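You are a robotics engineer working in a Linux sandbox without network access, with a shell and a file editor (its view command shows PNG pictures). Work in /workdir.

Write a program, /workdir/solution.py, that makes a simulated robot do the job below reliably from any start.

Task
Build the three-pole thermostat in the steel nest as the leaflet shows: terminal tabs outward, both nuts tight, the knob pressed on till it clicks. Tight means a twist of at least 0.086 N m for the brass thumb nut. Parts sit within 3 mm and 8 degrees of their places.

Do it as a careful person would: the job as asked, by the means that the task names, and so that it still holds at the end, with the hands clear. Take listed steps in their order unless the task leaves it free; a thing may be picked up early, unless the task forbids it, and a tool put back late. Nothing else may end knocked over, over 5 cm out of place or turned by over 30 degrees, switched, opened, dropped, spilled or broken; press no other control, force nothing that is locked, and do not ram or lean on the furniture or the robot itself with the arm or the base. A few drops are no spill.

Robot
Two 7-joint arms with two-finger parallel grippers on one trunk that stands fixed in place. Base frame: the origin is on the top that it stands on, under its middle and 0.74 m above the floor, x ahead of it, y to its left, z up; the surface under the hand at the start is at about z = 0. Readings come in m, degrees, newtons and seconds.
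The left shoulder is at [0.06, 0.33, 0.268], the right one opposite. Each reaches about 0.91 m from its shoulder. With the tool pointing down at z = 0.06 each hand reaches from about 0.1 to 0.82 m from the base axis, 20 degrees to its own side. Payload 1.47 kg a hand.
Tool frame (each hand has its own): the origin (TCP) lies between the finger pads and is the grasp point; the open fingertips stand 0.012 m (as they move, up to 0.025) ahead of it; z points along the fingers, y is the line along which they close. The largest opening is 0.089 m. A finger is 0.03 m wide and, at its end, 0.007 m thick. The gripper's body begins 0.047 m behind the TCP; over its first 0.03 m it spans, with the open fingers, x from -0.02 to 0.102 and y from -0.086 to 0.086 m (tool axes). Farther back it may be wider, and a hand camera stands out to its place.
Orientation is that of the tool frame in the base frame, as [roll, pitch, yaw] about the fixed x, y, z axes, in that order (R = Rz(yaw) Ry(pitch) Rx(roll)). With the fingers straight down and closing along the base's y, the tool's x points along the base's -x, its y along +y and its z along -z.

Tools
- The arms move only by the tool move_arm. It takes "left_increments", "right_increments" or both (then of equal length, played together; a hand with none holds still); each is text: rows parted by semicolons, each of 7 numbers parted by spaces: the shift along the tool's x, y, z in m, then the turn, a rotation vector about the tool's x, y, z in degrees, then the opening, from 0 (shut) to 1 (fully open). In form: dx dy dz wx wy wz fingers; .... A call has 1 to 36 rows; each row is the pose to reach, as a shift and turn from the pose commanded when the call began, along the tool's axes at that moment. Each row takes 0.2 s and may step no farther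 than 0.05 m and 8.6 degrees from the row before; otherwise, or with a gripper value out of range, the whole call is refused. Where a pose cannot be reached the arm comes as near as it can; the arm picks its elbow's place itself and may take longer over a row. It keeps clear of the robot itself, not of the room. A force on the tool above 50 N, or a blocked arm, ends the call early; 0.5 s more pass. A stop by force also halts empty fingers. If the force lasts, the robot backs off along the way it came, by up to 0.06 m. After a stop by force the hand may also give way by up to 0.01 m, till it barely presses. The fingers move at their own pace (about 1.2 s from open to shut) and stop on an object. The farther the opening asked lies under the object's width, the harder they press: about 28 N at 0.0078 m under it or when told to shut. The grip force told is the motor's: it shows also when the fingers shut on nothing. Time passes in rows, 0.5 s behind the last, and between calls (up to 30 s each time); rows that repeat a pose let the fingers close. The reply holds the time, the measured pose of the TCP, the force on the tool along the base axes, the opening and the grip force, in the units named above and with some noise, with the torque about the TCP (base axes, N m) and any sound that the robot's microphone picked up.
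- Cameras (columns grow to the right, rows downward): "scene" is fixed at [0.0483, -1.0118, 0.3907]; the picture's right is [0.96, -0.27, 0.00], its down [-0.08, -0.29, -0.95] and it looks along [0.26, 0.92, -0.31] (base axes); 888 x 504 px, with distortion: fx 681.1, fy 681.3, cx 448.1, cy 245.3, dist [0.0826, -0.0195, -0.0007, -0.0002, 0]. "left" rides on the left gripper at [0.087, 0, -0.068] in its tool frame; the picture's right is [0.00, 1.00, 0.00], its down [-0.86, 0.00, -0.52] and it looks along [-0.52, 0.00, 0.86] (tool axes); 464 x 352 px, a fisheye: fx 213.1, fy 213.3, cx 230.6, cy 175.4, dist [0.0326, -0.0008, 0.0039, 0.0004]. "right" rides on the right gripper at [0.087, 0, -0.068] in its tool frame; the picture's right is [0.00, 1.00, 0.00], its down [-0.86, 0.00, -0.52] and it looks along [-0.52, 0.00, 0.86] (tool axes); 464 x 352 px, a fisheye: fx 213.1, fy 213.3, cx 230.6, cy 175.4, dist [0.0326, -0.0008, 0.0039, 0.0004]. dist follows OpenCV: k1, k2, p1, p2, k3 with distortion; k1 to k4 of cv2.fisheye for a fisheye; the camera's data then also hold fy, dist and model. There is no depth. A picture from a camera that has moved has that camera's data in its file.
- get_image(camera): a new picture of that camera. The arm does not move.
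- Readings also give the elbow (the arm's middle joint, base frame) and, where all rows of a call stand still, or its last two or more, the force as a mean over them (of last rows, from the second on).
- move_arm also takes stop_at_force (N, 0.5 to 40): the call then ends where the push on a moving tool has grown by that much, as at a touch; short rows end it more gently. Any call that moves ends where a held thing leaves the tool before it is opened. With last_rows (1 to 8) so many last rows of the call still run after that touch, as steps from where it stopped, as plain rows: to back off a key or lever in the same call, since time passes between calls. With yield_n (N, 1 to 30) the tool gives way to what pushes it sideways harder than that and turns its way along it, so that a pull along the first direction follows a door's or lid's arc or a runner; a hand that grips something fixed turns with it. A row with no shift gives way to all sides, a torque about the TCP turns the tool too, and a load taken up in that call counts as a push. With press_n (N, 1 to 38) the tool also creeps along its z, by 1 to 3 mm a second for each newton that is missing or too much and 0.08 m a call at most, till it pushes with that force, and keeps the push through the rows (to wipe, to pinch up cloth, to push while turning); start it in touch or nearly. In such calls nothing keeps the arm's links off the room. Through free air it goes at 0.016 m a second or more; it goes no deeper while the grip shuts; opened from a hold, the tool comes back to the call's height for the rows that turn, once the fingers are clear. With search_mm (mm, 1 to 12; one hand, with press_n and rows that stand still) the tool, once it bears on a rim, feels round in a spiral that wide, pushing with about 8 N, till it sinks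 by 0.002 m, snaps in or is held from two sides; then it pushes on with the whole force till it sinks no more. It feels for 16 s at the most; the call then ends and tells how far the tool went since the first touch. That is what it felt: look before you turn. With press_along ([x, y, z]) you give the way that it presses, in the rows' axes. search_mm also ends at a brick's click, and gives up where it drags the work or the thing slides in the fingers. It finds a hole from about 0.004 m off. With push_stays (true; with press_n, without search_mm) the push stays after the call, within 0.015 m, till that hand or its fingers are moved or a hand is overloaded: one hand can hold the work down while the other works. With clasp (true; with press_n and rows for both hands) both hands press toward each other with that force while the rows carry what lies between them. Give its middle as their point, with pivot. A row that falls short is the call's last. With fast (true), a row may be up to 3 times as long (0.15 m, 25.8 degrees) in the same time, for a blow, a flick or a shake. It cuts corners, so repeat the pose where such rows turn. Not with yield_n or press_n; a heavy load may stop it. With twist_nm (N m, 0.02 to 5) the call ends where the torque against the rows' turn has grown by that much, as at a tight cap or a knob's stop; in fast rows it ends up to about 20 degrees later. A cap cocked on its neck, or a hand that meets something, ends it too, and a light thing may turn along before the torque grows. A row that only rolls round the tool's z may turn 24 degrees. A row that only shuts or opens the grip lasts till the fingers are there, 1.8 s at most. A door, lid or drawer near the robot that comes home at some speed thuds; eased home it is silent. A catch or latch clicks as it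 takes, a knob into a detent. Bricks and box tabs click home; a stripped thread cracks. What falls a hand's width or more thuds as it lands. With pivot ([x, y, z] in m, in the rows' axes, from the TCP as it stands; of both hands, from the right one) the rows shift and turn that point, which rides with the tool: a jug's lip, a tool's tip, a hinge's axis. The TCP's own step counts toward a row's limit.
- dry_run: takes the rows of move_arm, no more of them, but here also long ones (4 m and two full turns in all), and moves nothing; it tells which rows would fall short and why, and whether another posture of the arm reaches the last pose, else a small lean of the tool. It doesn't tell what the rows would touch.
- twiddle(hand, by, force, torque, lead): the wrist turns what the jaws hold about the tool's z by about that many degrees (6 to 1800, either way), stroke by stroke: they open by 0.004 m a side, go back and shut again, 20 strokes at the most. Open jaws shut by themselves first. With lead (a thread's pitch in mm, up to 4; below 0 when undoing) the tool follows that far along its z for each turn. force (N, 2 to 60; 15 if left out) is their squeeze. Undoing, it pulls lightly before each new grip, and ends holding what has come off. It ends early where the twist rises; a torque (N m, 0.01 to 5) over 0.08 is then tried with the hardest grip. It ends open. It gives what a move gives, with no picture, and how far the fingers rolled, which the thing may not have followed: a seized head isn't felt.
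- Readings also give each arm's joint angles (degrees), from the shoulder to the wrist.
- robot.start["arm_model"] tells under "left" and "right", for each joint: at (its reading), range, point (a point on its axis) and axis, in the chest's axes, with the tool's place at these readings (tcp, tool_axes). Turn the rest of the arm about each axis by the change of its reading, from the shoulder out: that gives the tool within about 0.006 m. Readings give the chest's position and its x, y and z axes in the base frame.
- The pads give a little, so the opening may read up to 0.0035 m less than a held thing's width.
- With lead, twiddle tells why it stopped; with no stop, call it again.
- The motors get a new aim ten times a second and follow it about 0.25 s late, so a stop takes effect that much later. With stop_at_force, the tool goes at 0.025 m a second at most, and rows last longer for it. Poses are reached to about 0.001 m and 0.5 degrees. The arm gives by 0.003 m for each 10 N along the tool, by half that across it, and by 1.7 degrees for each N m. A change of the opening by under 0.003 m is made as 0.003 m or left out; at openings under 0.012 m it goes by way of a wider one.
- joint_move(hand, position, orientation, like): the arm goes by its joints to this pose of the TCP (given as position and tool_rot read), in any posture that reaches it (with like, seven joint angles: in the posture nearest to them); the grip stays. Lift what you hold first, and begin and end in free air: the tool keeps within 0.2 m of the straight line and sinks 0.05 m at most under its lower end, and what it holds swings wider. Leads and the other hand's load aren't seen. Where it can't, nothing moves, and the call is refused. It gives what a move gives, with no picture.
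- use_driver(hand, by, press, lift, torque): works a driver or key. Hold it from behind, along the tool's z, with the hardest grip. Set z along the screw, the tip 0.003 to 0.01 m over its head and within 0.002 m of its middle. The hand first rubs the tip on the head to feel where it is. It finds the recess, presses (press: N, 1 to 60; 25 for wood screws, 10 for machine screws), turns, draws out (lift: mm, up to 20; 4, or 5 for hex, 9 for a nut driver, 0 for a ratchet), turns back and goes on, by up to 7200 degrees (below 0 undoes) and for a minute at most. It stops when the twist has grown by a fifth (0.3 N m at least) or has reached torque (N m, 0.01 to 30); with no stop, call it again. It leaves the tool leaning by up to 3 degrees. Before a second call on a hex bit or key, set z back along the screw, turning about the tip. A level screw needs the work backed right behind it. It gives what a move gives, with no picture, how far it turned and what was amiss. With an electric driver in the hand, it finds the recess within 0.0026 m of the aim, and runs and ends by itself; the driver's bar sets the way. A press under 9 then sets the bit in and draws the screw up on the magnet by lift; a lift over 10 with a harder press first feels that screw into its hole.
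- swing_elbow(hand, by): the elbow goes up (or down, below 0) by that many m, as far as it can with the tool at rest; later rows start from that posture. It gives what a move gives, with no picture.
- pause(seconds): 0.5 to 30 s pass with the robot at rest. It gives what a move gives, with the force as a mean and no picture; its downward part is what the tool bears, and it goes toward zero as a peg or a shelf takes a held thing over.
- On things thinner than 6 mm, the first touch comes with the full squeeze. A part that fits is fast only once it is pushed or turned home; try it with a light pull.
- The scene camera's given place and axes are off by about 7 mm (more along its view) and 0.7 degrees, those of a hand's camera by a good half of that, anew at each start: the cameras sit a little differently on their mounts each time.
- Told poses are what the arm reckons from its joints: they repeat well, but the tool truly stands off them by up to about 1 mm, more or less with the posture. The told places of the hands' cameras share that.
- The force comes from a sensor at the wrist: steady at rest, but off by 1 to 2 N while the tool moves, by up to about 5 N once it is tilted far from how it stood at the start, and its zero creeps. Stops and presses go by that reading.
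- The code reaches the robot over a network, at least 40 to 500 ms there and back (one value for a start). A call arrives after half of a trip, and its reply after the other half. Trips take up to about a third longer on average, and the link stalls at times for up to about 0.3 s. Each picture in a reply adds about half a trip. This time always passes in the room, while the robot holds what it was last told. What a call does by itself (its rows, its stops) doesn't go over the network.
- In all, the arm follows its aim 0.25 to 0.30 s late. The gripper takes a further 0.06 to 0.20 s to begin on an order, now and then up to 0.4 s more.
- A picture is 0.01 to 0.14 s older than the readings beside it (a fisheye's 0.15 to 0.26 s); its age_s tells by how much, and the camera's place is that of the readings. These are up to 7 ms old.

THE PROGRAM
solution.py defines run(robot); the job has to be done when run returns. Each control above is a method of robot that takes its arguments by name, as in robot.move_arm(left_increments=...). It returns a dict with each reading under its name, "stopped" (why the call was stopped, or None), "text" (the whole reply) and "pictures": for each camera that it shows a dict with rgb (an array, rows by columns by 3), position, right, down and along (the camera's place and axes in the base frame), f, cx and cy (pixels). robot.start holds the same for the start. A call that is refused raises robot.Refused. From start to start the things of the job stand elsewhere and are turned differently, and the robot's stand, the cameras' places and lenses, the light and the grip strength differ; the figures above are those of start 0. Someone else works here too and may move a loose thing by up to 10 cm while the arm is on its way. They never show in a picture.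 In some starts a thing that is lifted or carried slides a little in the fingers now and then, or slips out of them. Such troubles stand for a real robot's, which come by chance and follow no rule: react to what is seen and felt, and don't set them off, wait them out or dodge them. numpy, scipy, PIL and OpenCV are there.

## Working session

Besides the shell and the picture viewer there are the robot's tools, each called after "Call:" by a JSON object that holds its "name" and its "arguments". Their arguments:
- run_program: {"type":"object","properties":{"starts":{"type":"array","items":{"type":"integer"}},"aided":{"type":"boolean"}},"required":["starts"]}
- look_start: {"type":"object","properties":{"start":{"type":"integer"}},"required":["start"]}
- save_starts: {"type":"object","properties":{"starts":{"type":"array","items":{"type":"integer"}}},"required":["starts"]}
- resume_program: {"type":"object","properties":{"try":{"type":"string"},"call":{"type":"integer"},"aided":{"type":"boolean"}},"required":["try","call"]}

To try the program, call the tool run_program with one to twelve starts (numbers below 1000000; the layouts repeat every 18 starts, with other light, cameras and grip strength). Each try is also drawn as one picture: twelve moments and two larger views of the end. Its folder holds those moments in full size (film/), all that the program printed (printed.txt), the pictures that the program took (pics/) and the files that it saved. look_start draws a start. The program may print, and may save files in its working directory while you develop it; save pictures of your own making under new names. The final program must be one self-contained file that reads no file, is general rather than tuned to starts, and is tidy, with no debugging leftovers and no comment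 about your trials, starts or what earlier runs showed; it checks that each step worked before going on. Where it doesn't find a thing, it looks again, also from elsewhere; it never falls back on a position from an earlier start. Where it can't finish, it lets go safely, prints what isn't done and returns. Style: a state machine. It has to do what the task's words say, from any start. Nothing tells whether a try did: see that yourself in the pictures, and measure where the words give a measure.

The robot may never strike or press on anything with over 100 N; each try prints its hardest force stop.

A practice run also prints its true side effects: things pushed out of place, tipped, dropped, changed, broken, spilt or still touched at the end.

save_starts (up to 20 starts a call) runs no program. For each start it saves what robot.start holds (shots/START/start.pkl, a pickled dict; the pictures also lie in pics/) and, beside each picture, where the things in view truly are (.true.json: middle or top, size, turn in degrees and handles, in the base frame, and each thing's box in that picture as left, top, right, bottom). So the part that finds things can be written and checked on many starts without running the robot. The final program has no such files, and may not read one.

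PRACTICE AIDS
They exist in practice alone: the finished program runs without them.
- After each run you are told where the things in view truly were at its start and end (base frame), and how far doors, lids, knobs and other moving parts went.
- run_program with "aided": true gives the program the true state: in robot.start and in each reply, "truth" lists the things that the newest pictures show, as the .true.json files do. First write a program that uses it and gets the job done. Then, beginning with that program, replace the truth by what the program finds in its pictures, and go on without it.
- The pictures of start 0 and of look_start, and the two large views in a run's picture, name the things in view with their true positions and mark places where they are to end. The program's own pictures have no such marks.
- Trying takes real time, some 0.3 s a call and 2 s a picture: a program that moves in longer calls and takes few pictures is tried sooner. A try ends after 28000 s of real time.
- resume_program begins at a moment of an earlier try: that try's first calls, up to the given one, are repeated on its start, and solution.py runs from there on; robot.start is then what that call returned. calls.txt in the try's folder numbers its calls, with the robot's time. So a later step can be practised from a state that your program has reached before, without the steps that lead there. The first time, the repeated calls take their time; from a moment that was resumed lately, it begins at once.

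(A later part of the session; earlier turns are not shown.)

```bash
cd /workdir/dev; cat parts.py kinds.py steps.py find.py
```

```text
from vis import *
from itertools import product

SIDES = (1, -1)
NEST_TOP, BODY_TOP, POCKET_FLOOR, PILLAR_TOP, STUD_TOP = 12.0, 15.0, 8.0, 62.0, 72.0
PITCH, PILLAR_X, TRAY_FLOOR = 19.0, 35.0, 4.0


def hole(diameter, z, x=0.0):
    return disc("hole", diameter, (z, z + 0.02), x)


def nest_model():
    solids = [box("steel", span(128), span(89.1), (10, 12), 0.9), box("unknown", span(127.9), span(89), (0, 11))]
    for x, y in product(SIDES, SIDES):
        solids += [box("black", (27.5 * x, 47.5 * x), (27.4 * y, 33.5 * y), (12, 19.1), 1.45),
                   box("black", (41.4 * x, 47.5 * x), (13.5 * y, 33.5 * y), (12, 19.1), 1.45),
                   disc("black", 7, (12, 13), 57 * x, 37 * y)]
    return solids


def tray_model(material, length, width):
    x, y = length / 2, width / 2
    return [box(material, span(length - 2), span(width - 2), (0, TRAY_FLOOR)),
            *(box(material, span(length), (s * y, s * (y - 8)), (0, 14), 1.9) for s in SIDES),
            *(box(material, (s * x, s * (x - 8)), span(width), (0, 14), 1.9) for s in SIDES)]


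def body_model():
    solids = [box("ceramic", span(82), span(54), (14.9, 15)), box("unknown", span(81.9), span(53.9), (0, 14.9))]
    for x in (-PITCH, 0, PITCH):
        solids += [box("hole", span(10.6, x), span(10.6, PITCH * y), (15, 15.02)) for y in SIDES]
        solids += [box("hole", span(12.6, x), span(14.6), (15, 15.02))]
    for x in (-PILLAR_X, PILLAR_X):
        solids += [disc("steel", 8.5, (15, 60.8), x), disc("steel", 5, (60.8, STUD_TOP), x, fillet=0.8)]
    return solids


def terminal_model():
    return [box("brass", span(9.4), span(9.4), (0, 17.8), 1.2), box("brass", span(6.1), (-14.9, -4), (7.8, 8.6)),
            disc("silver", 4.4, (17.5, 18.2))]


def bridge_model():
    return [box("brown", span(12), span(14), (0, 30.8), 1.3), box("copper", span(7.9), span(45.8), (19.5, 20.5)),
            *(disc("silver", 4.6, (20.5, 21), y=PITCH * y) for y in SIDES)]


def yoke_model():
    return [box("steel", span(86), span(24), (0, 8.8), 0.3), hole(17, 8.8), *(hole(9.8, 8.8, 35 * x) for x in SIDES)]


def capsule_model():
    return [disc("steel", 32.1, (4, 13.3), fillet=0.5), disc("brass", 8, (13.3, 16.3), fillet=0.5),
            disc("unknown", 15, (0, 4)), ring("copper", 93.8, 2.6, (0, 0, 7.2)),
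            rod("copper", 4.6, (-25.3, 50.6, 8), (25, 50.6, 8), 0.5), rod("copper", 1.8, (0.7, 16, 6), (3, 45, 6))]


def bracket_model():
    return [box("steel", span(86), span(39.6), (6, 8), 0.3), disc("brass", 12.8, (8, 14)),
            disc("brass", 6.1, (14, 31.5), fillet=0.5), *(hole(5.9, 8, 35 * x) for x in SIDES),
            *(box("unknown", span(85.8), (18 * y, 19.7 * y), (0, 6)) for y in SIDES)]


def nut_model():
    return [disc("brass", 15.3, (0, 9.8), fillet=0.3), hole(5.7, 9.8)]


def knob_model():
    return [disc("black", 40.3, (0, 2.5), fillet=0.3), disc("black", 28.2, (2.5, 18.3), fillet=1.4),
            disc("steel", 20.1, (17.5, 19))]


def fingertip(opening):
    """How far the fingertips stand ahead of the TCP."""
    return np.sqrt(55 ** 2 - (opening / 2 - 9) ** 2) - 30.04


def finger_model(opening):
    end, solids = fingertip(opening) - 2.0, []
    for s in SIDES:
        y = opening / 2
        solids += [box("finger", span(28.2), (s * y, s * (y + 3)), (end - 37, end + 0.76), 0.2),
                   box("finger", span(33), (s * (y + 1.54), s * (y + 7.14)), (end - 38, end), 0.5),
                   box("finger", span(17.6), (s * (y + 4), s * (y + 14)), (end - 40, end - 9.6), 0.5)]
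    return solids


def knuckle_model(opening):
    inner, end = opening / 2 - (5 if opening > 60 else 0), fingertip(opening) - 33
    return [box("unknown", (-40, 38), span(150), (-150, -47)),
            *(box("unknown", span(34), (s * inner, s * (opening / 2 + 45)), (-60, end)) for s in SIDES)]


def hand_volume(opening):
    """The room that the gripper and its camera take up, in the tool's frame."""
    end, y, reach = fingertip(opening) - 1, opening / 2, max(opening / 2 + 42, 58)
    layers = ((16.5, 7.2, 0), (8.8, 14, 8.6), (12, 24, 22), (17.5, reach - y, 33))
    fingers = [box("finger", span(2 * x), (s * y, s * (y + thick)), (-48, end - back))
               for x, thick, back in layers for s in SIDES]
    return fingers + [box("finger", span(40), span(2 * reach), (-77, -47)), box("finger", (20, 104), span(36), (-125, -47)),
                      box("finger", span(80), span(124), (-150, -77)), disc("finger", 96, (-250, -150))]


def stand_model(shoulders):
    """The camera mast between the arms, and the arms' columns."""
    solids = [disc("unknown", 96, (0, 50)), box("unknown", (-110, 58), span(64), (60, 115)),
              rod("unknown", 46, (0, 0, 100), (-130, 0, 800))]
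    for x, y, z in shoulders:
        solids += [disc("unknown", 130, (0, 12), x, y), disc("unknown", 108, (12, 170), x, y),
                   disc("unknown", 160, (170, z + 60), x, y)]
    return solids


def leaflet_model():
    """The leaning leaflet and its foot; the origin is the middle of its lower edge."""
    sheet = placed([box("paper", span(420), (0, 300), (-4, 0))], frame(rotation=rot(X, 55.0)))
    return sheet + [box("unknown", span(420), (3, 190), (0, 4)), box("unknown", span(200), (150, 175), (0, 230))]


def board_model():
    """The board behind the leaflet, in the nest's frame."""
    return [box("unknown", span(1400), (430, 445), (0, 440))]
from find import *

NEST = Kind("nest", nest_model(), 180)
TRAYS = Kind("blue tray", tray_model("blue", 168, 134), 180), Kind("yellow tray", tray_model("yellow", 168, 114), 180)
BODY = Kind("body", body_model(), 180)
TERMINAL = Kind("terminal", terminal_model(), 360, 6, "blue")
BRIDGE = Kind("bridge", bridge_model(), 180, 3, "yellow")
YOKE = Kind("yoke", yoke_model(), 180)
CAPSULE = Kind("capsule", capsule_model(), 360)
BRACKET = Kind("bracket", bracket_model(), 180)
NUT = Kind("nut", nut_model(), 0, 2)
KNOB = Kind("knob", knob_model(), 0)
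PARTS = (BODY, TERMINAL, BRIDGE, YOKE, CAPSULE, BRACKET, NUT, KNOB)
from space import *

Grip = namedtuple("Grip", "yaws width tip x shift", defaults=(0.0, 0.0))
Grip.__doc__ = "The fingers close along y, turned by a yaw, 'tip' above the foot; the pads stand aside by the shift."
ACROSS, ALONG, ALL_ROUND = (0, 180), (90, 270), tuple(range(0, 360, 15))

Step = namedtuple("Step", "name kind base seat entry grip release short", defaults=(0.0,))
Step.__doc__ = """One part to fit. Its seat is given in the frame of the base, the part that takes it. The last
'entry' millimetres of its way down are guided, and the fingers may have to let go 'short' of the seat."""

SPARE_GRIPS = {
    BODY: [Grip(ALONG, 82, 4), *(Grip(ALL_ROUND, 8.5, 32, PILLAR_X * side) for side in SIDES)],
    TERMINAL: [Grip(ACROSS, 10, 10), Grip(ALONG, 10, 6)],
    BRIDGE: [Grip(ACROSS, 14, 23), Grip(ALONG, 12, 16)],
    YOKE: [Grip(ACROSS, 24, 2, shift=10 * side) for side in SIDES],
    CAPSULE: [Grip(ALL_ROUND, 32.4, 8.5)],
    BRACKET: [Grip(ALL_ROUND, 6, 16)],
    NUT: [Grip(ALL_ROUND, 16, 2.5, shift=8 * side) for side in SIDES],
    KNOB: [Grip(ALL_ROUND, 28, 13)],
}


def leaflet_steps():
    steps = [Step("switch body", BODY, NEST, frame((0, 0, NEST_TOP)), 7, Grip(ACROSS, 54, 6), 10)]
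    for x, y in product((-1, 1, 0), SIDES):
        grip = Grip(ACROSS, 10, 10, shift=7 * x * y) if x else Grip(ACROSS, 10, 12.5)
        seat = frame((PITCH * x, PITCH * y, POCKET_FLOOR), 90 + 90 * y)
        steps.append(Step(f"terminal {len(steps)}", TERMINAL, BODY, seat, 7, grip, 3.5, 0 if x else 4.5))
    for number, x in enumerate((0, 1, -1), 1):
        seat = frame((PITCH * x, 0, POCKET_FLOOR))
        steps.append(Step(f"bridge {number}", BRIDGE, BODY, seat, 7, Grip(ACROSS, 14, 23, shift=5 * x), 3.5))
    steps += [Step("yoke", YOKE, BODY, frame((0, 0, 39)), 33, Grip(ACROSS, 24, 2), 8),
              Step("capsule", CAPSULE, YOKE, frame((0, 0, 5)), 4, Grip(ACROSS, 32.4, 8.5), 6),
              Step("bracket", BRACKET, BODY, frame((0, 0, 56)), 10, Grip(ACROSS, 40, 2), 8)]
    for number, x in enumerate(SIDES, 1):
        steps.append(Step(f"nut {number}", NUT, BRACKET, frame((PILLAR_X * x, 0, 8)), 8, Grip(ALL_ROUND, 16, 2.5), 8, 4.9))
    return steps + [Step("knob", KNOB, BRACKET, frame((0, 0, 19.7)), 12, Grip(ALL_ROUND, 28, 6), 10, 1.8)]


def tool_for(grip, yaw, lean=0.0):
    """The tool's pose in the part's frame. A leaning finger takes the part with its lower corner."""
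    height = grip.tip + 5.5 * abs(np.sin(np.radians(lean)))
    tip = pointing_down(grip.x * X + grip.shift * rot(Z, yaw % 180) @ X + height * Z, yaw, lean)
    return tip @ frame((11 * np.sign(lean), 0, -fingertip(grip.width)))


STEPS = leaflet_steps()
from parts import *
from dataclasses import dataclass
from functools import cached_property
from scipy import ndimage

FLOOR = -1
SURE = 0.62


class Probes:
    """Groups of points, each with the material that a picture should show there and a weight."""

    def __init__(self, groups):
        points, materials, weights = zip(*groups)
        self.groups, self.points = groups, np.concatenate(points)
        self.sizes = np.array([len(p) for p in points])
        self.starts = np.cumsum(self.sizes) - self.sizes
        self.material = np.repeat(materials, self.sizes)
        self.weights = np.array(weights) / sum(weights)

    def fewer(self, stride):
        return Probes([(points[::stride], material, weight) for points, material, weight in self.groups])

    def score(self, likeness, seen):
        """From 0 to 1, how well all groups are borne out; what is out of sight counts as doubtful."""
        share = np.add.reduceat(np.where(seen, likeness, 0.35), self.starts, axis=-1) / self.sizes
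        return np.exp(np.log(0.06 + 0.94 * share) @ self.weights)


def thinned(points, count):
    return points[np.random.default_rng(0).permutation(len(points))[:count]]


def probes_from_above(solids):
    """Probes on the faces that the solids turn upward, the largest first, and on the floor all round them."""
    radius = np.linalg.norm(surface(solids, 5)[:, :2], axis=1).max() + 10
    ticks, cell = np.linspace(-radius, radius, 120, retstep=True)
    grid = np.stack([*np.meshgrid(ticks, ticks), np.full((120, 120), 10.0)], -1)
    eye = np.array([0, 0, 4000.0])
    rays = unit(grid - eye).reshape(-1, 3)
    depth, _, number = cast(solids, eye, rays)
    points, number = (eye + depth[:, None] * rays).reshape(grid.shape), number.reshape(120, 120)
    faces = []
    for i, solid in enumerate(solids):
        inset = ndimage.distance_transform_edt(number == i) * cell
        area = np.sum(number == i) * cell ** 2
        if solid.material != UNKNOWN and area > 35:
            face = points[inset > min(2.0, 0.45 * inset.max())]
            faces.append((thinned(face, int(np.clip(0.8 * area ** 0.5, 4, 30))), solid.material, area ** 0.4))
    away, (rows, columns) = ndimage.distance_transform_edt(number < 0, return_indices=True)
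    points[..., 2] = points[rows, columns, 2]
    halo = points[(away * cell > 4.5) & (away * cell < 8.5)]
    sectors = np.array_split(halo[np.argsort(np.arctan2(halo[:, 1], halo[:, 0]))], 6)
    weight = sum(face[2] for face in faces) / 7
    return Probes(sorted(faces, key=lambda face: -face[2]) + [(thinned(s, 8), FLOOR, weight) for s in sectors])


class Kind:
    """One sort of thing. It looks the same when turned by 'period' degrees (0: by any angle)."""

    def __init__(self, name, solids, period, count=1, home="mat"):
        self.name, self.solids, self.period, self.count = name, solids, period, count
        self.home = MATERIALS.index(home)
        self.cloud = surface(solids, 4.0)
        self.radius = np.linalg.norm(self.cloud[:, :2], axis=1).max()
        self.height = self.cloud[:, 2].max()

    @cached_property
    def probes(self):
        return probes_from_above(self.solids)


@dataclass(eq=False)
class Thing:
    """A thing at its place; 'score' tells how surely it was seen there and 'pixel' how finely."""
    kind: Kind
    pose: np.ndarray
    score: float = 1.0
    pixel: float = 9.0

    @property
    def place(self):
        return self.pose[:3, 3]

    @property
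    def solids(self):
        return placed(self.kind.solids, self.pose)

    @property
    def cloud(self):
        return apply(self.pose, self.kind.cloud)


def solids_of(things):
    return [solid for thing in things for solid in thing.solids]


def floor_under(places, trays):
    """The height and material of what bears a thing at each place."""
    height, material = np.zeros(places.shape[:-1]), np.full(places.shape[:-1], MAT)
    for tray in trays:
        bottom = tray.kind.solids[0]
        inside = np.all(abs(apply(inv(tray.pose), places)[..., :2]) < bottom.half[:2], axis=-1)
        height[inside], material[inside] = TRAY_FLOOR, bottom.material
    return height, material


class Scan:
    """A view told apart into materials, less the pixels that known solids cover."""

    def __init__(self, view, known):
        self.view, self.rays = view, view.rays(2)
        self.free = np.ones(view.rgb.shape[:2], bool)
        self.cover(view.hand + known)
        colours = view.rgb[::2, ::2][(self.rays[..., 2] < -0.6) & self.free[::2, ::2]]
        green = colours[colours[:, 1] > 1.08 * colours[:, [0, 2]].max(1)]
        mat = np.median(green, axis=0) if len(green) > 200 else PALETTE[MAT] - 6
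        tint = np.log((cv2.GaussianBlur(view.rgb, (0, 0), 0.6) + 6) / (mat + 6)).astype(np.float32) @ TO_TINT.T
        misfit = np.stack([np.sum(((tint - m) / s) ** 2, -1) for m, s in zip(TINT_MEAN, TINT_SPREAD)])
        misfit[UNKNOWN] = 14
        likeness = np.exp(-0.25 * (misfit - misfit.min(0)))
        self.likeness = np.array([(layer + cv2.dilate(layer, np.ones((3, 3)))) / 2 for layer in likeness])

    def cover(self, solids):
        hit = cast(solids, self.view.eye, self.rays.reshape(-1, 3))[2].reshape(self.rays.shape[:2]) >= 0
        self.free &= cv2.resize(hit.astype(np.uint8), self.free.shape[::-1], interpolation=cv2.INTER_NEAREST) == 0

    def read(self, points, material):
        """How much the points look like their materials, and which of them are seen at all."""
        pixels, inside = self.view.project(points)
        u, v = (np.where(inside, pixels[..., k] + 0.5, 0).astype(int) for k in (0, 1))
        return self.likeness[material, v, u], inside & self.free[v, u]

    def shows(self, points, reach):
        """Which of the points lie in plain view, steeply below the camera and within the reach."""
        offsets = points - self.view.eye
        distance = np.linalg.norm(offsets, axis=-1)
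        return self.read(points, MAT)[1] & (distance < reach) & (offsets[..., 2] < -0.55 * distance)

    def scores(self, probes, places, yaw, floors):
        """How well the probes are borne out at each of the places."""
        points, halo = places[:, None] + probes.points @ rot(Z, yaw).T, probes.material == FLOOR
        likeness, seen = self.read(points, np.where(halo, floors[:, None], probes.material))
        points[..., 2] = places[:, 2:]
        low, low_seen = self.read(points[:, halo], floors[:, None])
        likeness[:, halo] = np.maximum(likeness[:, halo] * seen[:, halo], low * low_seen)
        seen[:, halo] &= low_seen
        return probes.score(likeness, seen)

    def colour(self, thing, trays):
        """How well the colours bear out a thing; one away from where its kind is kept counts less."""
        floors = floor_under(thing.place[None], trays)[1]
        score = self.scores(thing.kind.probes, thing.place[None], yaw_of(thing.pose), floors)[0]
        return score * (1 if floors[0] == thing.kind.home else 0.85)

    def candidates(self, kind, trays, reach):
        """Poses where the colours suit the kind, the likeliest first."""
        (face, material, _), eye = kind.probes.groups[0], self.view.eye
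        step, radius = np.clip(kind.radius / 10, 1.8, 6), min(reach, 1.5 * eye[2])
        ticks = np.arange(-radius, radius, step)
        grid = np.stack([*np.meshgrid(ticks + eye[0], ticks + eye[1]), np.zeros((len(ticks),) * 2)], -1)
        grid[..., 2], floors = floor_under(grid, trays)
        likeness, seen = self.read(grid + Z * face[0, 2], material)
        size = 2 * int(np.linalg.norm(face[:, :2], axis=1).min() / step) + 1
        chosen = cv2.dilate((seen & (likeness > 0.5)).astype(np.uint8), np.ones((size, size))) > 0
        chosen[chosen] = self.shows(grid[chosen] + Z * face[0, 2], reach)
        places, floors = grid[chosen], floors[chosen]
        yaws = np.arange(0, max(kind.period, 1), 10 if kind.radius > 30 else 15, dtype=float)
        for probes, stride, most in ((kind.probes.fewer(3), 2, 120 * kind.count), (kind.probes, 1, None)):
            if not len(places):
                return []
            scores = np.array([self.scores(probes, places, yaw, floors) for yaw in yaws[::stride]])
            order = np.argsort(-scores.max(0))[:most]
            places, floors, scores = places[order], floors[order], scores[:, order]
        best, found = scores.max(0), []
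        while best.max() > 0.45 and len(found) < kind.count + 2:
            i = np.argmax(best)
            found.append(frame(places[i], yaws[np.argmax(scores[:, i])]))
            best[np.linalg.norm(places - places[i], axis=1) < 0.8 * kind.radius + 6] = 0
        return found

    def matched(self, kind, poses, trays):
        """Of the poses, each shifted sideways as suits it best, the one that explains most of the picture."""
        eye, centre = self.view.eye, apply(poses[0], kind.cloud).mean(0)
        cell = max(0.6 * np.linalg.norm(centre - eye) / self.view.focal[0], kind.radius / 30)
        size, play = int((1.3 * kind.radius + 0.8 * kind.height) / cell), int(8 / cell) + 1
        ticks = np.arange(-size - play, size + play + 1) * cell
        grid = centre + np.stack([*np.meshgrid(ticks, ticks), np.zeros((len(ticks),) * 2)], -1)
        floor, seen = self.read(grid, floor_under(centre[None], trays)[1][0])
        gains = {s.material: (self.read(grid, s.material)[0] - floor) * seen for s in kind.solids}
        rays, options = unit(grid[play:-play, play:-play] - eye), []
        for pose in poses:
            solids = placed(kind.solids, pose)
            depth, material, number = (a.reshape(rays.shape[:2]) for a in cast(solids, eye, rays.reshape(-1, 3)))
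            tops = np.array([s.pose[2, 3] + abs(s.pose[2, :3]) @ s.half for s in solids] + [np.inf])
            upward = eye[2] + depth * rays[..., 2] > tops[number] - 0.5
            layers = [(gain, upward & (material == key)) for key, gain in gains.items()]
            layers.append(((0.6 - 0.9 * floor) * seen, (number >= 0) & ~upward))
            total = sum(cv2.matchTemplate(gain.astype(np.float32), mask.astype(np.float32), cv2.TM_CCORR)
                        for gain, mask in layers)
            row, column = np.unravel_index(np.argmax(total), total.shape)
            options.append((total.max(), frame(np.array([column - play, row - play, 0]) * cell) @ pose))
        return max(options, key=lambda option: option[0])[1]

    def examine(self, kind, pose, trays):
        """The thing of this kind that best fits the picture near the pose, scored by its colours and outline."""
        pixel = np.linalg.norm(pose[:3, 3] - self.view.eye) / self.view.focal[0]
        wide = np.clip(kind.radius / 8 / pixel, 3, 10)
        if kind.radius < 30:
            pose = self.matched(kind, [pose @ frame(yaw=yaw) for yaw in range(0, kind.period or 1, 10)], trays)
        found = fit([self.view], kind.solids, pose, (3, 3, 0.01, 0.01, 0.01, 6 if kind.period else 0.01),
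                    solids_of(trays), reaches=(round(wide), round(0.6 * wide + 1), 3, 2))
        thing = Thing(kind, found.pose, pixel=pixel)
        thing.score = self.colour(thing, trays) ** 0.65 * found.quality ** 0.35
        thing.info = round(self.colour(thing, trays), 2), round(found.quality, 2), int(found.count)  #dev
        return thing

    def things(self, kinds, trays, reach):
        """The things of these kinds that the view shows; the surest claims its pixels first."""
        found, accepted = [], []
        for kind in kinds:
            found += [self.examine(kind, pose, trays) for pose in self.candidates(kind, trays, reach)]
        self.rejected = found  #dev
        colours = [self.colour(thing, trays) for thing in found]
        for thing, colour in sorted(zip(found, colours), key=lambda pair: -pair[0].score * pair[0].kind.radius ** 0.08):
            if thing.score > SURE and self.colour(thing, trays) > 0.8 * colour:
                accepted.append(thing)
                self.cover(thing.solids[1:] if thing.kind.name.endswith("tray") else thing.solids)
        return accepted
```

```bash
cd /workdir/dev; cat kin.py vis.py
```

```text
import numpy as np
from scipy.spatial.transform import Rotation

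X, Y, Z = np.eye(3)


def unit(v):
    return v / (np.linalg.norm(v, axis=-1, keepdims=True) + 1e-12)


def dot(a, b):
    return np.sum(a * b, axis=-1)


def wrap(degrees, period=360.0):
    return (degrees + period / 2) % period - period / 2


def rot(axis, degrees):
    """Rotation matrices about one axis, for one angle or an array of them."""
    k = np.cross(np.eye(3), axis)
    a = np.radians(degrees)[..., None, None]
    return np.eye(3) + np.sin(a) * k + (1 - np.cos(a)) * (k @ k)


def angle_about(axis, start, end):
    return np.degrees(np.arctan2(dot(np.cross(start, end), axis), dot(start, end)))


def frame(position=(0, 0, 0), yaw=0.0, rotation=None):
    T = np.eye(4)
    T[:3, :3] = rot(Z, yaw) if rotation is None else rotation
    T[:3, 3] = position
    return T


def inv(T):
    return frame(-T[:3, :3].T @ T[:3, 3], rotation=T[:3, :3].T)


def apply(T, points):
    return np.asarray(points, float) @ T[:3, :3].T + T[:3, 3]


def from_twist(v):
    return frame(v[:3], rotation=Rotation.from_rotvec(v[3:], degrees=True).as_matrix())


def to_twist(T):
    return np.r_[T[:3, 3], Rotation.from_matrix(T[:3, :3]).as_rotvec(degrees=True)]


def yaw_of(T):
    return np.degrees(np.arctan2(T[1, 0] - T[0, 1], T[0, 0] + T[1, 1]))


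def tilt_of(T):
    return np.degrees(np.arccos(np.clip(T[2, 2], -1, 1)))


def raised(T, height):
    return frame((0, 0, height)) @ T


def pointing_down(position, yaw, lean=0.0):
    """Tool pose with the camera on the side 'yaw'; a lean swings the fingertips to that side."""
    return frame(position, rotation=rot(Z, yaw) @ rot(X, 180.0) @ rot(Y, lean))


class Chain:
    """Forward and inverse kinematics of one arm."""

    def __init__(self, model, chest):
        self.limits = np.array(model["range"], float)
        self.axes = np.array(model["axis"], float)
        self.points = np.array(model["point"], float) * 1000 + chest
        self.tool = frame(np.array(model["tcp"]) * 1000 + chest, rotation=np.array(model["tool_axes"]).T)
        links = self.links(-np.array(model["at"], float))
        self.axes = np.round([T[:3, :3] @ a for T, a in zip(links, self.axes)])
        self.points = np.array([apply(T, p) for T, p in zip(links, self.points)])
        self.tool = links[6] @ self.tool
        self.tool[:3, :3] = np.round(self.tool[:3, :3])
        self.shoulder = self.points[0]

    def links(self, q):
        """The motion of each link for joint angles q (one set or many)."""
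        q = np.asarray(q, float)
        T, result = np.eye(4), []
        for j in range(7):
            step = np.zeros(q.shape[:-1] + (4, 4))
            step[..., :3, :3] = rot(self.axes[j], q[..., j])
            step[..., :3, 3] = self.points[j] - step[..., :3, :3] @ self.points[j]
            step[..., 3, 3] = 1
            T = T @ step
            result.append(T)
        return result

    def forward(self, q):
        return self.links(q)[6] @ self.tool

    def postures(self, T, rolls):
        """All joint sets that reach T with the last joint at one of the given angles."""
        a, S, E, W, F = self.axes, self.shoulder, self.points[3], self.points[4], self.points[6]
        G = T @ inv(self.tool)
        back = rot(a[6], -rolls)
        R6 = G[:3, :3] @ back
        reach = apply(G, F + back @ (W - F)) - S
        u, v = S - E, W - E
        cos_bend = (u @ u + v @ v - dot(reach, reach)) / (2 * np.linalg.norm(u) * np.linalg.norm(v))
        bend = np.degrees(np.arccos(np.clip(cos_bend, -1, 1)))
        folded = angle_about(a[3], u, v)
        q4 = np.sign(angle_about(a[3], u, rot(a[3], 90.0) @ v)) * bend - folded
        q4 = wrap(q4 - 90) + 90
        R4 = rot(a[3], q4)
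        e1 = unit(R4 @ v - u)
        e3 = np.cross(e1, a[3])
        forearm, pitch_axis, g1 = R4 @ a[4], R6 @ a[5], unit(reach)
        across = pitch_axis - dot(pitch_axis, g1)[:, None] * g1
        cos_swivel = -dot(forearm, e1) * dot(g1, pitch_axis) / (dot(forearm, e3) * np.linalg.norm(across, axis=1) + 1e-9)
        valid = (abs(cos_bend) < 1) & (abs(cos_swivel) < 1)
        sin_swivel = np.sqrt(np.clip(1 - cos_swivel ** 2, 0, 1))
        found = []
        for side in (1, -1):
            g3 = cos_swivel[:, None] * unit(across) + side * sin_swivel[:, None] * np.cross(g1, unit(across))
            Rs = np.stack([g1, np.cross(g3, g1), g3], -1) @ np.stack([e1, np.cross(e3, e1), e3], -2)
            M = np.swapaxes(Rs @ R4, 1, 2) @ R6
            q5 = angle_about(a[4], a[5], M @ a[5])
            q6 = -angle_about(a[5], a[4], a[4] @ M)
            for flip in (1, -1):
                q1 = np.degrees(np.arctan2(flip * Rs[:, 1, 2], flip * Rs[:, 0, 2])) * a[0, 2]
                q2 = flip * np.degrees(np.arccos(np.clip(Rs[:, 2, 2], -1, 1))) * a[1, 1]
                q3 = np.degrees(np.arctan2(flip * Rs[:, 2, 1], -flip * Rs[:, 2, 0])) * a[2, 2]
                found.append(np.stack([q1, q2, q3, q4, q5, q6, rolls], -1)[valid])
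        q = np.concatenate(found)
        return q[np.all((q > self.limits[:, 0] + 3) & (q < self.limits[:, 1] - 3), axis=1)]
from kin import *
import cv2
from collections import namedtuple

# Each material against the bench mat: log lightness, log red/green, log blue/green, then the spread of each.
TINTS = {
    "mat": (-0.05, 0.00, 0.00, 0.35, 0.05, 0.07), "blue": (0.05, -0.15, 0.88, 0.40, 0.15, 0.15),
    "yellow": (0.15, 0.48, -1.10, 0.30, 0.05, 0.35), "steel": (0.90, 0.21, 0.22, 0.30, 0.05, 0.07),
    "ceramic": (0.85, 0.28, 0.12, 0.25, 0.035, 0.04), "silver": (1.00, 0.26, 0.15, 0.30, 0.08, 0.11),
    "brass": (0.35, 0.41, -0.45, 0.45, 0.08, 0.28), "copper": (0.05, 0.68, -0.22, 0.45, 0.16, 0.20),
    "brown": (-0.25, 0.70, -0.25, 0.40, 0.12, 0.35), "black": (-0.80, 0.21, 0.18, 0.45, 0.08, 0.09),
    "finger": (-0.80, 0.21, 0.18, 0.45, 0.08, 0.09), "hole": (-0.60, 0.28, 0.00, 0.60, 0.14, 0.30),
    "paper": (1.05, 0.26, 0.15, 0.30, 0.05, 0.07), "unknown": (0.0, 0.0, 0.0, 9.0, 9.0, 9.0),
}
MATERIALS = list(TINTS)
MAT, UNKNOWN = MATERIALS.index("mat"), MATERIALS.index("unknown")
TINT_MEAN, TINT_SPREAD = np.hsplit(np.array(list(TINTS.values()), np.float32), 2)
TO_TINT = np.array([[1 / 3, 1 / 3, 1 / 3], [1, -1, 0], [0, -1, 1]], np.float32)
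PALETTE = np.exp(TINT_MEAN @ np.linalg.inv(TO_TINT).T) * (66, 78, 57)

Solid = namedtuple("Solid", "shape pose half material fillet")


def box(material, x, y, z, fillet=0.0):
    """A box from its three (low, high) ranges."""
    ranges = np.array([x, y, z], float)
    return Solid("box", frame(ranges.mean(1)), abs(ranges[:, 1] - ranges[:, 0]) / 2, MATERIALS.index(material), fillet)


def rod(material, diameter, start, end, fillet=0.0):
    start, end = np.array(start, float), np.array(end, float)
    turn = Rotation.align_vectors([unit(end - start)], [Z])[0].as_matrix()
    half = np.array([diameter, diameter, np.linalg.norm(end - start)]) / 2
    return Solid("rod", frame((start + end) / 2, rotation=turn), half, MATERIALS.index(material), fillet)


def disc(material, diameter, z, x=0.0, y=0.0, fillet=0.0):
    half = np.array([diameter, diameter, z[1] - z[0]]) / 2
    return Solid("rod", frame((x, y, (z[0] + z[1]) / 2)), half, MATERIALS.index(material), fillet)


def ring(material, diameter, wire, centre):
    half = np.array([diameter + wire, diameter + wire, wire]) / 2
    return Solid("ring", frame(centre), half, MATERIALS.index(material), wire / 2)


def span(width, middle=0.0):
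    return middle - width / 2, middle + width / 2


def placed(solids, T):
    return [s._replace(pose=T @ s.pose) for s in solids]


def surface(solids, spacing):
    """Points all over the solids."""
    clouds = [np.zeros((0, 3))]
    for solid in solids:
        h = solid.half
        ticks = [np.linspace(-1, 1, 2 + int(2 * size / spacing)) for size in h]
        grid = np.stack(np.meshgrid(*ticks), -1).reshape(-1, 3)
        if solid.shape == "ring":
            grid = grid[abs(grid[:, :2]).max(1) == 1]
        grid = grid[abs(grid).max(1) == 1]
        if solid.shape != "box":
            grid[:, :2] /= np.maximum(np.hypot(grid[:, 0], grid[:, 1]), 1)[:, None]
        clouds.append(apply(solid.pose, grid * h))
    return np.concatenate(clouds)


def lowest(solids):
    return min(s.pose[2, 3] - abs(s.pose[2, :3]) @ s.half for s in solids)


def gaps(solids, points, most):
    """How far each point lies from the nearest of the solids (below zero inside), up to a most."""
    result = np.full(len(points), float(most))
    for solid in solids:
        R, h = solid.pose[:3, :3], solid.half
        offsets = points - solid.pose[:3, 3]
        near = np.flatnonzero(np.all(abs(offsets) < abs(R) @ h + most, axis=1))
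        q = abs(offsets[near] @ R)
        q = q - h if solid.shape == "box" else np.stack([np.hypot(q[:, 0], q[:, 1]) - h[0], q[:, 2] - h[2]], -1)
        result[near] = np.minimum(result[near], np.linalg.norm(np.maximum(q, 0), axis=1) + np.minimum(q.max(1), 0))
    return result


def distance_to(solid, eye, rays):
    """How far each ray from the eye goes to the solid; infinite where it misses."""
    R, h = solid.pose[:3, :3], solid.half
    o, d = (eye - solid.pose[:3, 3]) @ R, rays @ R + 1e-12
    if solid.shape == "ring":
        far = -o[2] / d[:, 2]
        radial = unit((o + far[:, None] * d) * (1, 1, 0))
        normal = unit(np.cross(np.cross(Z, radial), d))
        miss = abs(dot(radial * (h[0] - h[2]) - o, normal))
        return np.where((miss < h[2]) & (far > 0), far - h[2], np.inf)
    a, b = (-h - o) / d, (h - o) / d
    near, far = np.minimum(a, b), np.maximum(a, b)
    if solid.shape == "rod":
        flat = dot(d[:, :2], d[:, :2])
        middle = -(d[:, :2] @ o[:2]) / flat
        square = middle ** 2 - (o[:2] @ o[:2] - h[0] ** 2) / flat
        root = np.where(square > 0, np.sqrt(abs(square)), -np.inf)
        near[:, 0], far[:, 0] = middle - root, middle + root
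    near, far = near.max(1), far.min(1)
    return np.where((near < far) & (near > 0), near, np.inf)


def cast(solids, eye, rays):
    """Distance, material and solid number of what each ray meets first (the bench top if nothing else)."""
    depth = np.where(rays[:, 2] < -1e-3, (-3.0 - eye[2]) / np.minimum(rays[:, 2], -1e-3), 1e5)
    material = np.where(depth < 1500, MAT, UNKNOWN)
    number = np.full(len(rays), -1)
    for i, solid in enumerate(solids):
        to_middle = solid.pose[:3, 3] - eye
        chosen = np.flatnonzero((rays @ to_middle) ** 2 > to_middle @ to_middle - solid.half @ solid.half)
        if len(chosen):
            d = distance_to(solid, eye, rays[chosen])
            nearer = d < depth[chosen]
            chosen = chosen[nearer]
            depth[chosen], material[chosen], number[chosen] = d[nearer], solid.material, i
    return depth, material, number


def silhouette(solid, eye, spacing):
    """Points of the solid's outline as seen from the eye, and their outward normals."""
    R = solid.pose[:3, :3]
    o, h = (eye - solid.pose[:3, 3]) @ R, np.maximum(solid.half - solid.fillet, 0)

    def along(half):
        n = max(1, int(round(2 * half / spacing)))
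        return ((np.arange(n) + 0.5) / n * 2 - 1)[:, None] * half

    pieces = []
    if solid.shape == "box":
        for k in range(3):
            i, j, e = (k + 1) % 3, (k + 2) % 3, np.eye(3)
            for si in (1, -1):
                for sj in (1, -1):
                    if (si * o[i] > h[i]) != (sj * o[j] > h[j]) and h[k] > 0.3:
                        points = si * h[i] * e[i] + sj * h[j] * e[j] + along(h[k]) * e[k]
                        pieces.append((points, e[k], si * e[i] + sj * e[j]))
    else:
        angles = along(np.pi * h[0])[:, 0] / h[0]
        radial = np.stack([np.cos(angles), np.sin(angles), 0 * angles], -1)
        for side in (1, -1):
            if solid.shape == "ring":
                tangents = np.cross(Z, radial)
                pieces.append((radial * h[0], tangents, side * np.cross(tangents, radial * h[0] - o)))
                continue
            rim = radial[(side * o[2] > h[2]) != (radial @ o > h[0])]
            pieces.append((rim * h[0] + side * h[2] * Z, np.cross(Z, rim), rim + side * Z))
            if np.hypot(o[0], o[1]) > 1.2 * h[0] and h[2] > 0.3:
                angle = np.arctan2(o[1], o[0]) + side * np.arccos(h[0] / np.hypot(o[0], o[1]))
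                out = np.array([np.cos(angle), np.sin(angle), 0])
                pieces.append((out * h[0] + along(h[2]) * Z, Z, out))
    points, normals = [np.zeros((0, 3))], [np.zeros((0, 3))]
    for p, tangent, outward in pieces:
        n = unit(np.cross(tangent, p - o))
        n *= np.sign(dot(n, outward))[:, None]
        points.append(p + solid.fillet * n)
        normals.append(n)
    return apply(solid.pose, np.concatenate(points)), np.concatenate(normals) @ R.T


class View:
    """A picture of a hand's fisheye camera, with the camera's pose and the hand's own solids."""

    def __init__(self, picture, tool, mount, hand):
        self.rgb = np.asarray(picture["rgb"], np.float32)
        self.focal = np.array([picture["f"], picture["fy"]], float)
        self.centre = np.array([picture["cx"], picture["cy"]], float)
        self.dist = np.array(picture["dist"], float)
        self.tool, self.pose, self.hand = tool, tool @ mount, placed(hand, tool)

    @property
    def eye(self):
        return self.pose[:3, 3]

    def bent(self, angle):
        t, d = angle ** 2, self.dist
        return angle * (1 + t * (d[0] + t * (d[1] + t * (d[2] + t * d[3]))))

    def project(self, points):
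        """Pixels of the points, and which of them lie in the picture."""
        q = (points - self.eye) @ self.pose[:3, :3]
        radius = np.hypot(q[..., 0], q[..., 1]) + 1e-9
        angle = np.arctan2(radius, q[..., 2])
        scale = self.bent(np.minimum(angle, 1.5)) / radius
        u, v = (q[..., k] * scale * self.focal[k] + self.centre[k] for k in (0, 1))
        height, width = self.rgb.shape[:2]
        return np.stack([u, v], -1), (u > 1) & (u < width - 2) & (v > 1) & (v < height - 2) & (angle < 1.05)

    def rays(self, stride):
        """The direction of every so many pixels."""
        v, u = np.mgrid[:self.rgb.shape[0]:stride, :self.rgb.shape[1]:stride]
        plane = (np.stack([u, v], -1) + (stride - 1) / 2 - self.centre) / self.focal
        angles = np.linspace(0, 1.5, 60)
        angle = np.interp(np.linalg.norm(plane, axis=-1), self.bent(angles), angles)[..., None]
        return np.concatenate([unit(plane) * np.sin(angle), np.cos(angle)], -1) @ self.pose[:3, :3].T

    def sample(self, points):
        """Colours at a two-dimensional array of points."""
        return cv2.remap(self.rgb, self.project(points)[0].astype(np.float32), None, cv2.INTER_LINEAR)


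Edges = namedtuple("Edges", "point normal pixel step solid")


def visible_edges(view, solids, others=(), spacing=2.0):
    """Outline points of the solids that the view shows between two unlike materials."""
    eye, scene = view.eye, list(solids) + list(others) + view.hand
    pixel = np.linalg.norm(solids[0].pose[:3, 3] - eye) / view.focal[0]
    pieces = [silhouette(s, eye, spacing * pixel) for s in solids]
    point, normal = (np.concatenate([p[k] for p in pieces]) for k in (0, 1))
    number = np.concatenate([np.full(len(p[0]), i) for i, p in enumerate(pieces)])
    own = np.array([s.material for s in solids])[number]
    slack = np.array([0.42 * s.fillet * (s.shape != "ring") for s in solids])[number]
    size = np.linalg.norm(point - eye, axis=1) / view.focal[0]
    offsets = np.stack([-1.5 * size, -0.4 * size, 0.4 * size + slack, 2.0 * size + slack])
    probes = point + offsets[..., None] * normal
    depth, material, _ = (a.reshape(4, -1) for a in cast(scene, eye, unit(probes - eye).reshape(-1, 3)))
    reach = size * view.focal[0]
    keep = (material[0] == own) & (material[1] == own) & (material[2] == material[3]) & (material[2] != own)
    keep &= (depth[2] > reach - 2.5 - 3 * size) & (depth[1] < reach + 6) & (material[2] != UNKNOWN) & (own != UNKNOWN)
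    keep &= view.project(probes[3])[1] & view.project(probes[0])[1]
    step = PALETTE[material[2]] - PALETTE[own]
    keep &= np.linalg.norm(step, axis=1) > 20
    return Edges(point[keep], normal[keep], size[keep], step[keep], number[keep])


def measure(view, edges, reach):
    """For each edge point: how many pixels outward the picture has that edge, and how clearly."""
    if not len(edges.point):
        return np.zeros(0), np.zeros(0)
    offsets = np.arange(-reach - 3, reach + 3.1, 0.5)
    line = edges.point[:, None] + offsets[:, None] * (edges.normal * edges.pixel[:, None])[:, None]
    sideways = (np.cross(edges.normal, unit(edges.point - view.eye)) * edges.pixel[:, None])[:, None]
    profile = sum(view.sample(line + k * sideways) for k in (-1, 0, 1)) / 3
    x = np.arange(-4, 5) * 0.5
    kernel = x * np.exp(-x ** 2 / (2 * 0.7 ** 2))
    kernel = (kernel / (kernel @ x))[None].astype(np.float32)
    slope = cv2.filter2D(profile, -1, kernel)[:, 5:-5]
    sharp = np.linalg.norm(cv2.filter2D((profile / 255) ** 1.6, -1, kernel)[:, 5:-5], axis=-1)
    offsets, level = offsets[5:-5], profile[:, 5:-5].mean(-1)
    strength = np.linalg.norm(slope, axis=-1)
    agreement = dot(unit(stretch_hue(slope)), unit(stretch_hue(edges.step))[:, None])
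    clarity = strength / (8 + 0.08 * level) * np.clip(0.6 + 0.8 * agreement, 0, 1)
    score = np.sqrt(clarity) * np.exp(-0.5 * (offsets / (0.8 * reach)) ** 2)
    peak = (strength[:, 1:-1] >= strength[:, :-2]) & (strength[:, 1:-1] > strength[:, 2:])
    rows, best = np.arange(len(score)), 1 + np.argmax(score[:, 1:-1] * peak, axis=1)
    weight = np.clip(clarity[rows, best] - 0.2, 0, 1) * peak[rows, best - 1]
    near = np.clip(best[:, None] + np.arange(-1, 2), 1, len(offsets) - 2)
    best = near[rows, np.argmax(sharp[rows[:, None], near], axis=1)]
    left, middle, right = (sharp[rows, best + k] for k in (-1, 0, 1))
    shift = np.clip(0.5 * (left - right) / np.minimum(left - 2 * middle + right, -1e-9), -1, 1)
    return offsets[best] + 0.5 * shift, weight


def stretch_hue(colours):
    return 3 * colours - 2 * colours.mean(-1, keepdims=True)


Fit = namedtuple("Fit", "pose quality count")


def leverage(edges, about):
    """How many pixels each edge point moves for a twist (mm, degrees) in the frame 'about'."""
    normal, arm = edges.normal @ about[:3, :3], apply(inv(about), edges.point)
    return np.hstack([normal, np.radians(np.cross(arm, normal))]) / edges.pixel[:, None]


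def robust_step(lever, offset, weight, slack, so_far, scale):
    """The step that best explains the offsets, held toward the start by the slack of each unknown."""
    stiffness, step = 1 / np.square(slack), np.zeros(len(slack))
    for _ in range(8):
        w = weight / (1 + ((offset - lever @ step) / scale) ** 2) / 0.5
        step = np.linalg.solve(lever.T @ (lever * w[:, None]) + np.diag(stiffness),
                               lever.T @ (w * offset) - stiffness * so_far)
    return step


def fit(views, solids, pose, slack, others=(), about=None, reaches=(9, 6, 4, 3, 2, 2)):
    """Move a model, by a twist in the frame 'about', till its outline lies on the pictures' edges."""
    about = frame(pose[:3, 3]) if about is None else about
    local, twist = inv(about) @ pose, np.zeros(6)
    for reach in reaches:
        moved = about @ from_twist(twist)
        edges = [visible_edges(view, placed(solids, moved @ local), others) for view in views]
        offset, weight = np.hstack([measure(view, e, reach) for view, e in zip(views, edges)])
        lever = np.vstack([leverage(e, moved) for e in edges])
        step = robust_step(lever, offset, weight, slack, twist, 0.25 * reach)
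        twist += step
    matched = (weight > 0.1) & (abs(offset - lever @ step) < 1.0)
    return Fit(about @ from_twist(twist) @ local, matched.sum() / max(len(matched), 1), matched.sum())
```

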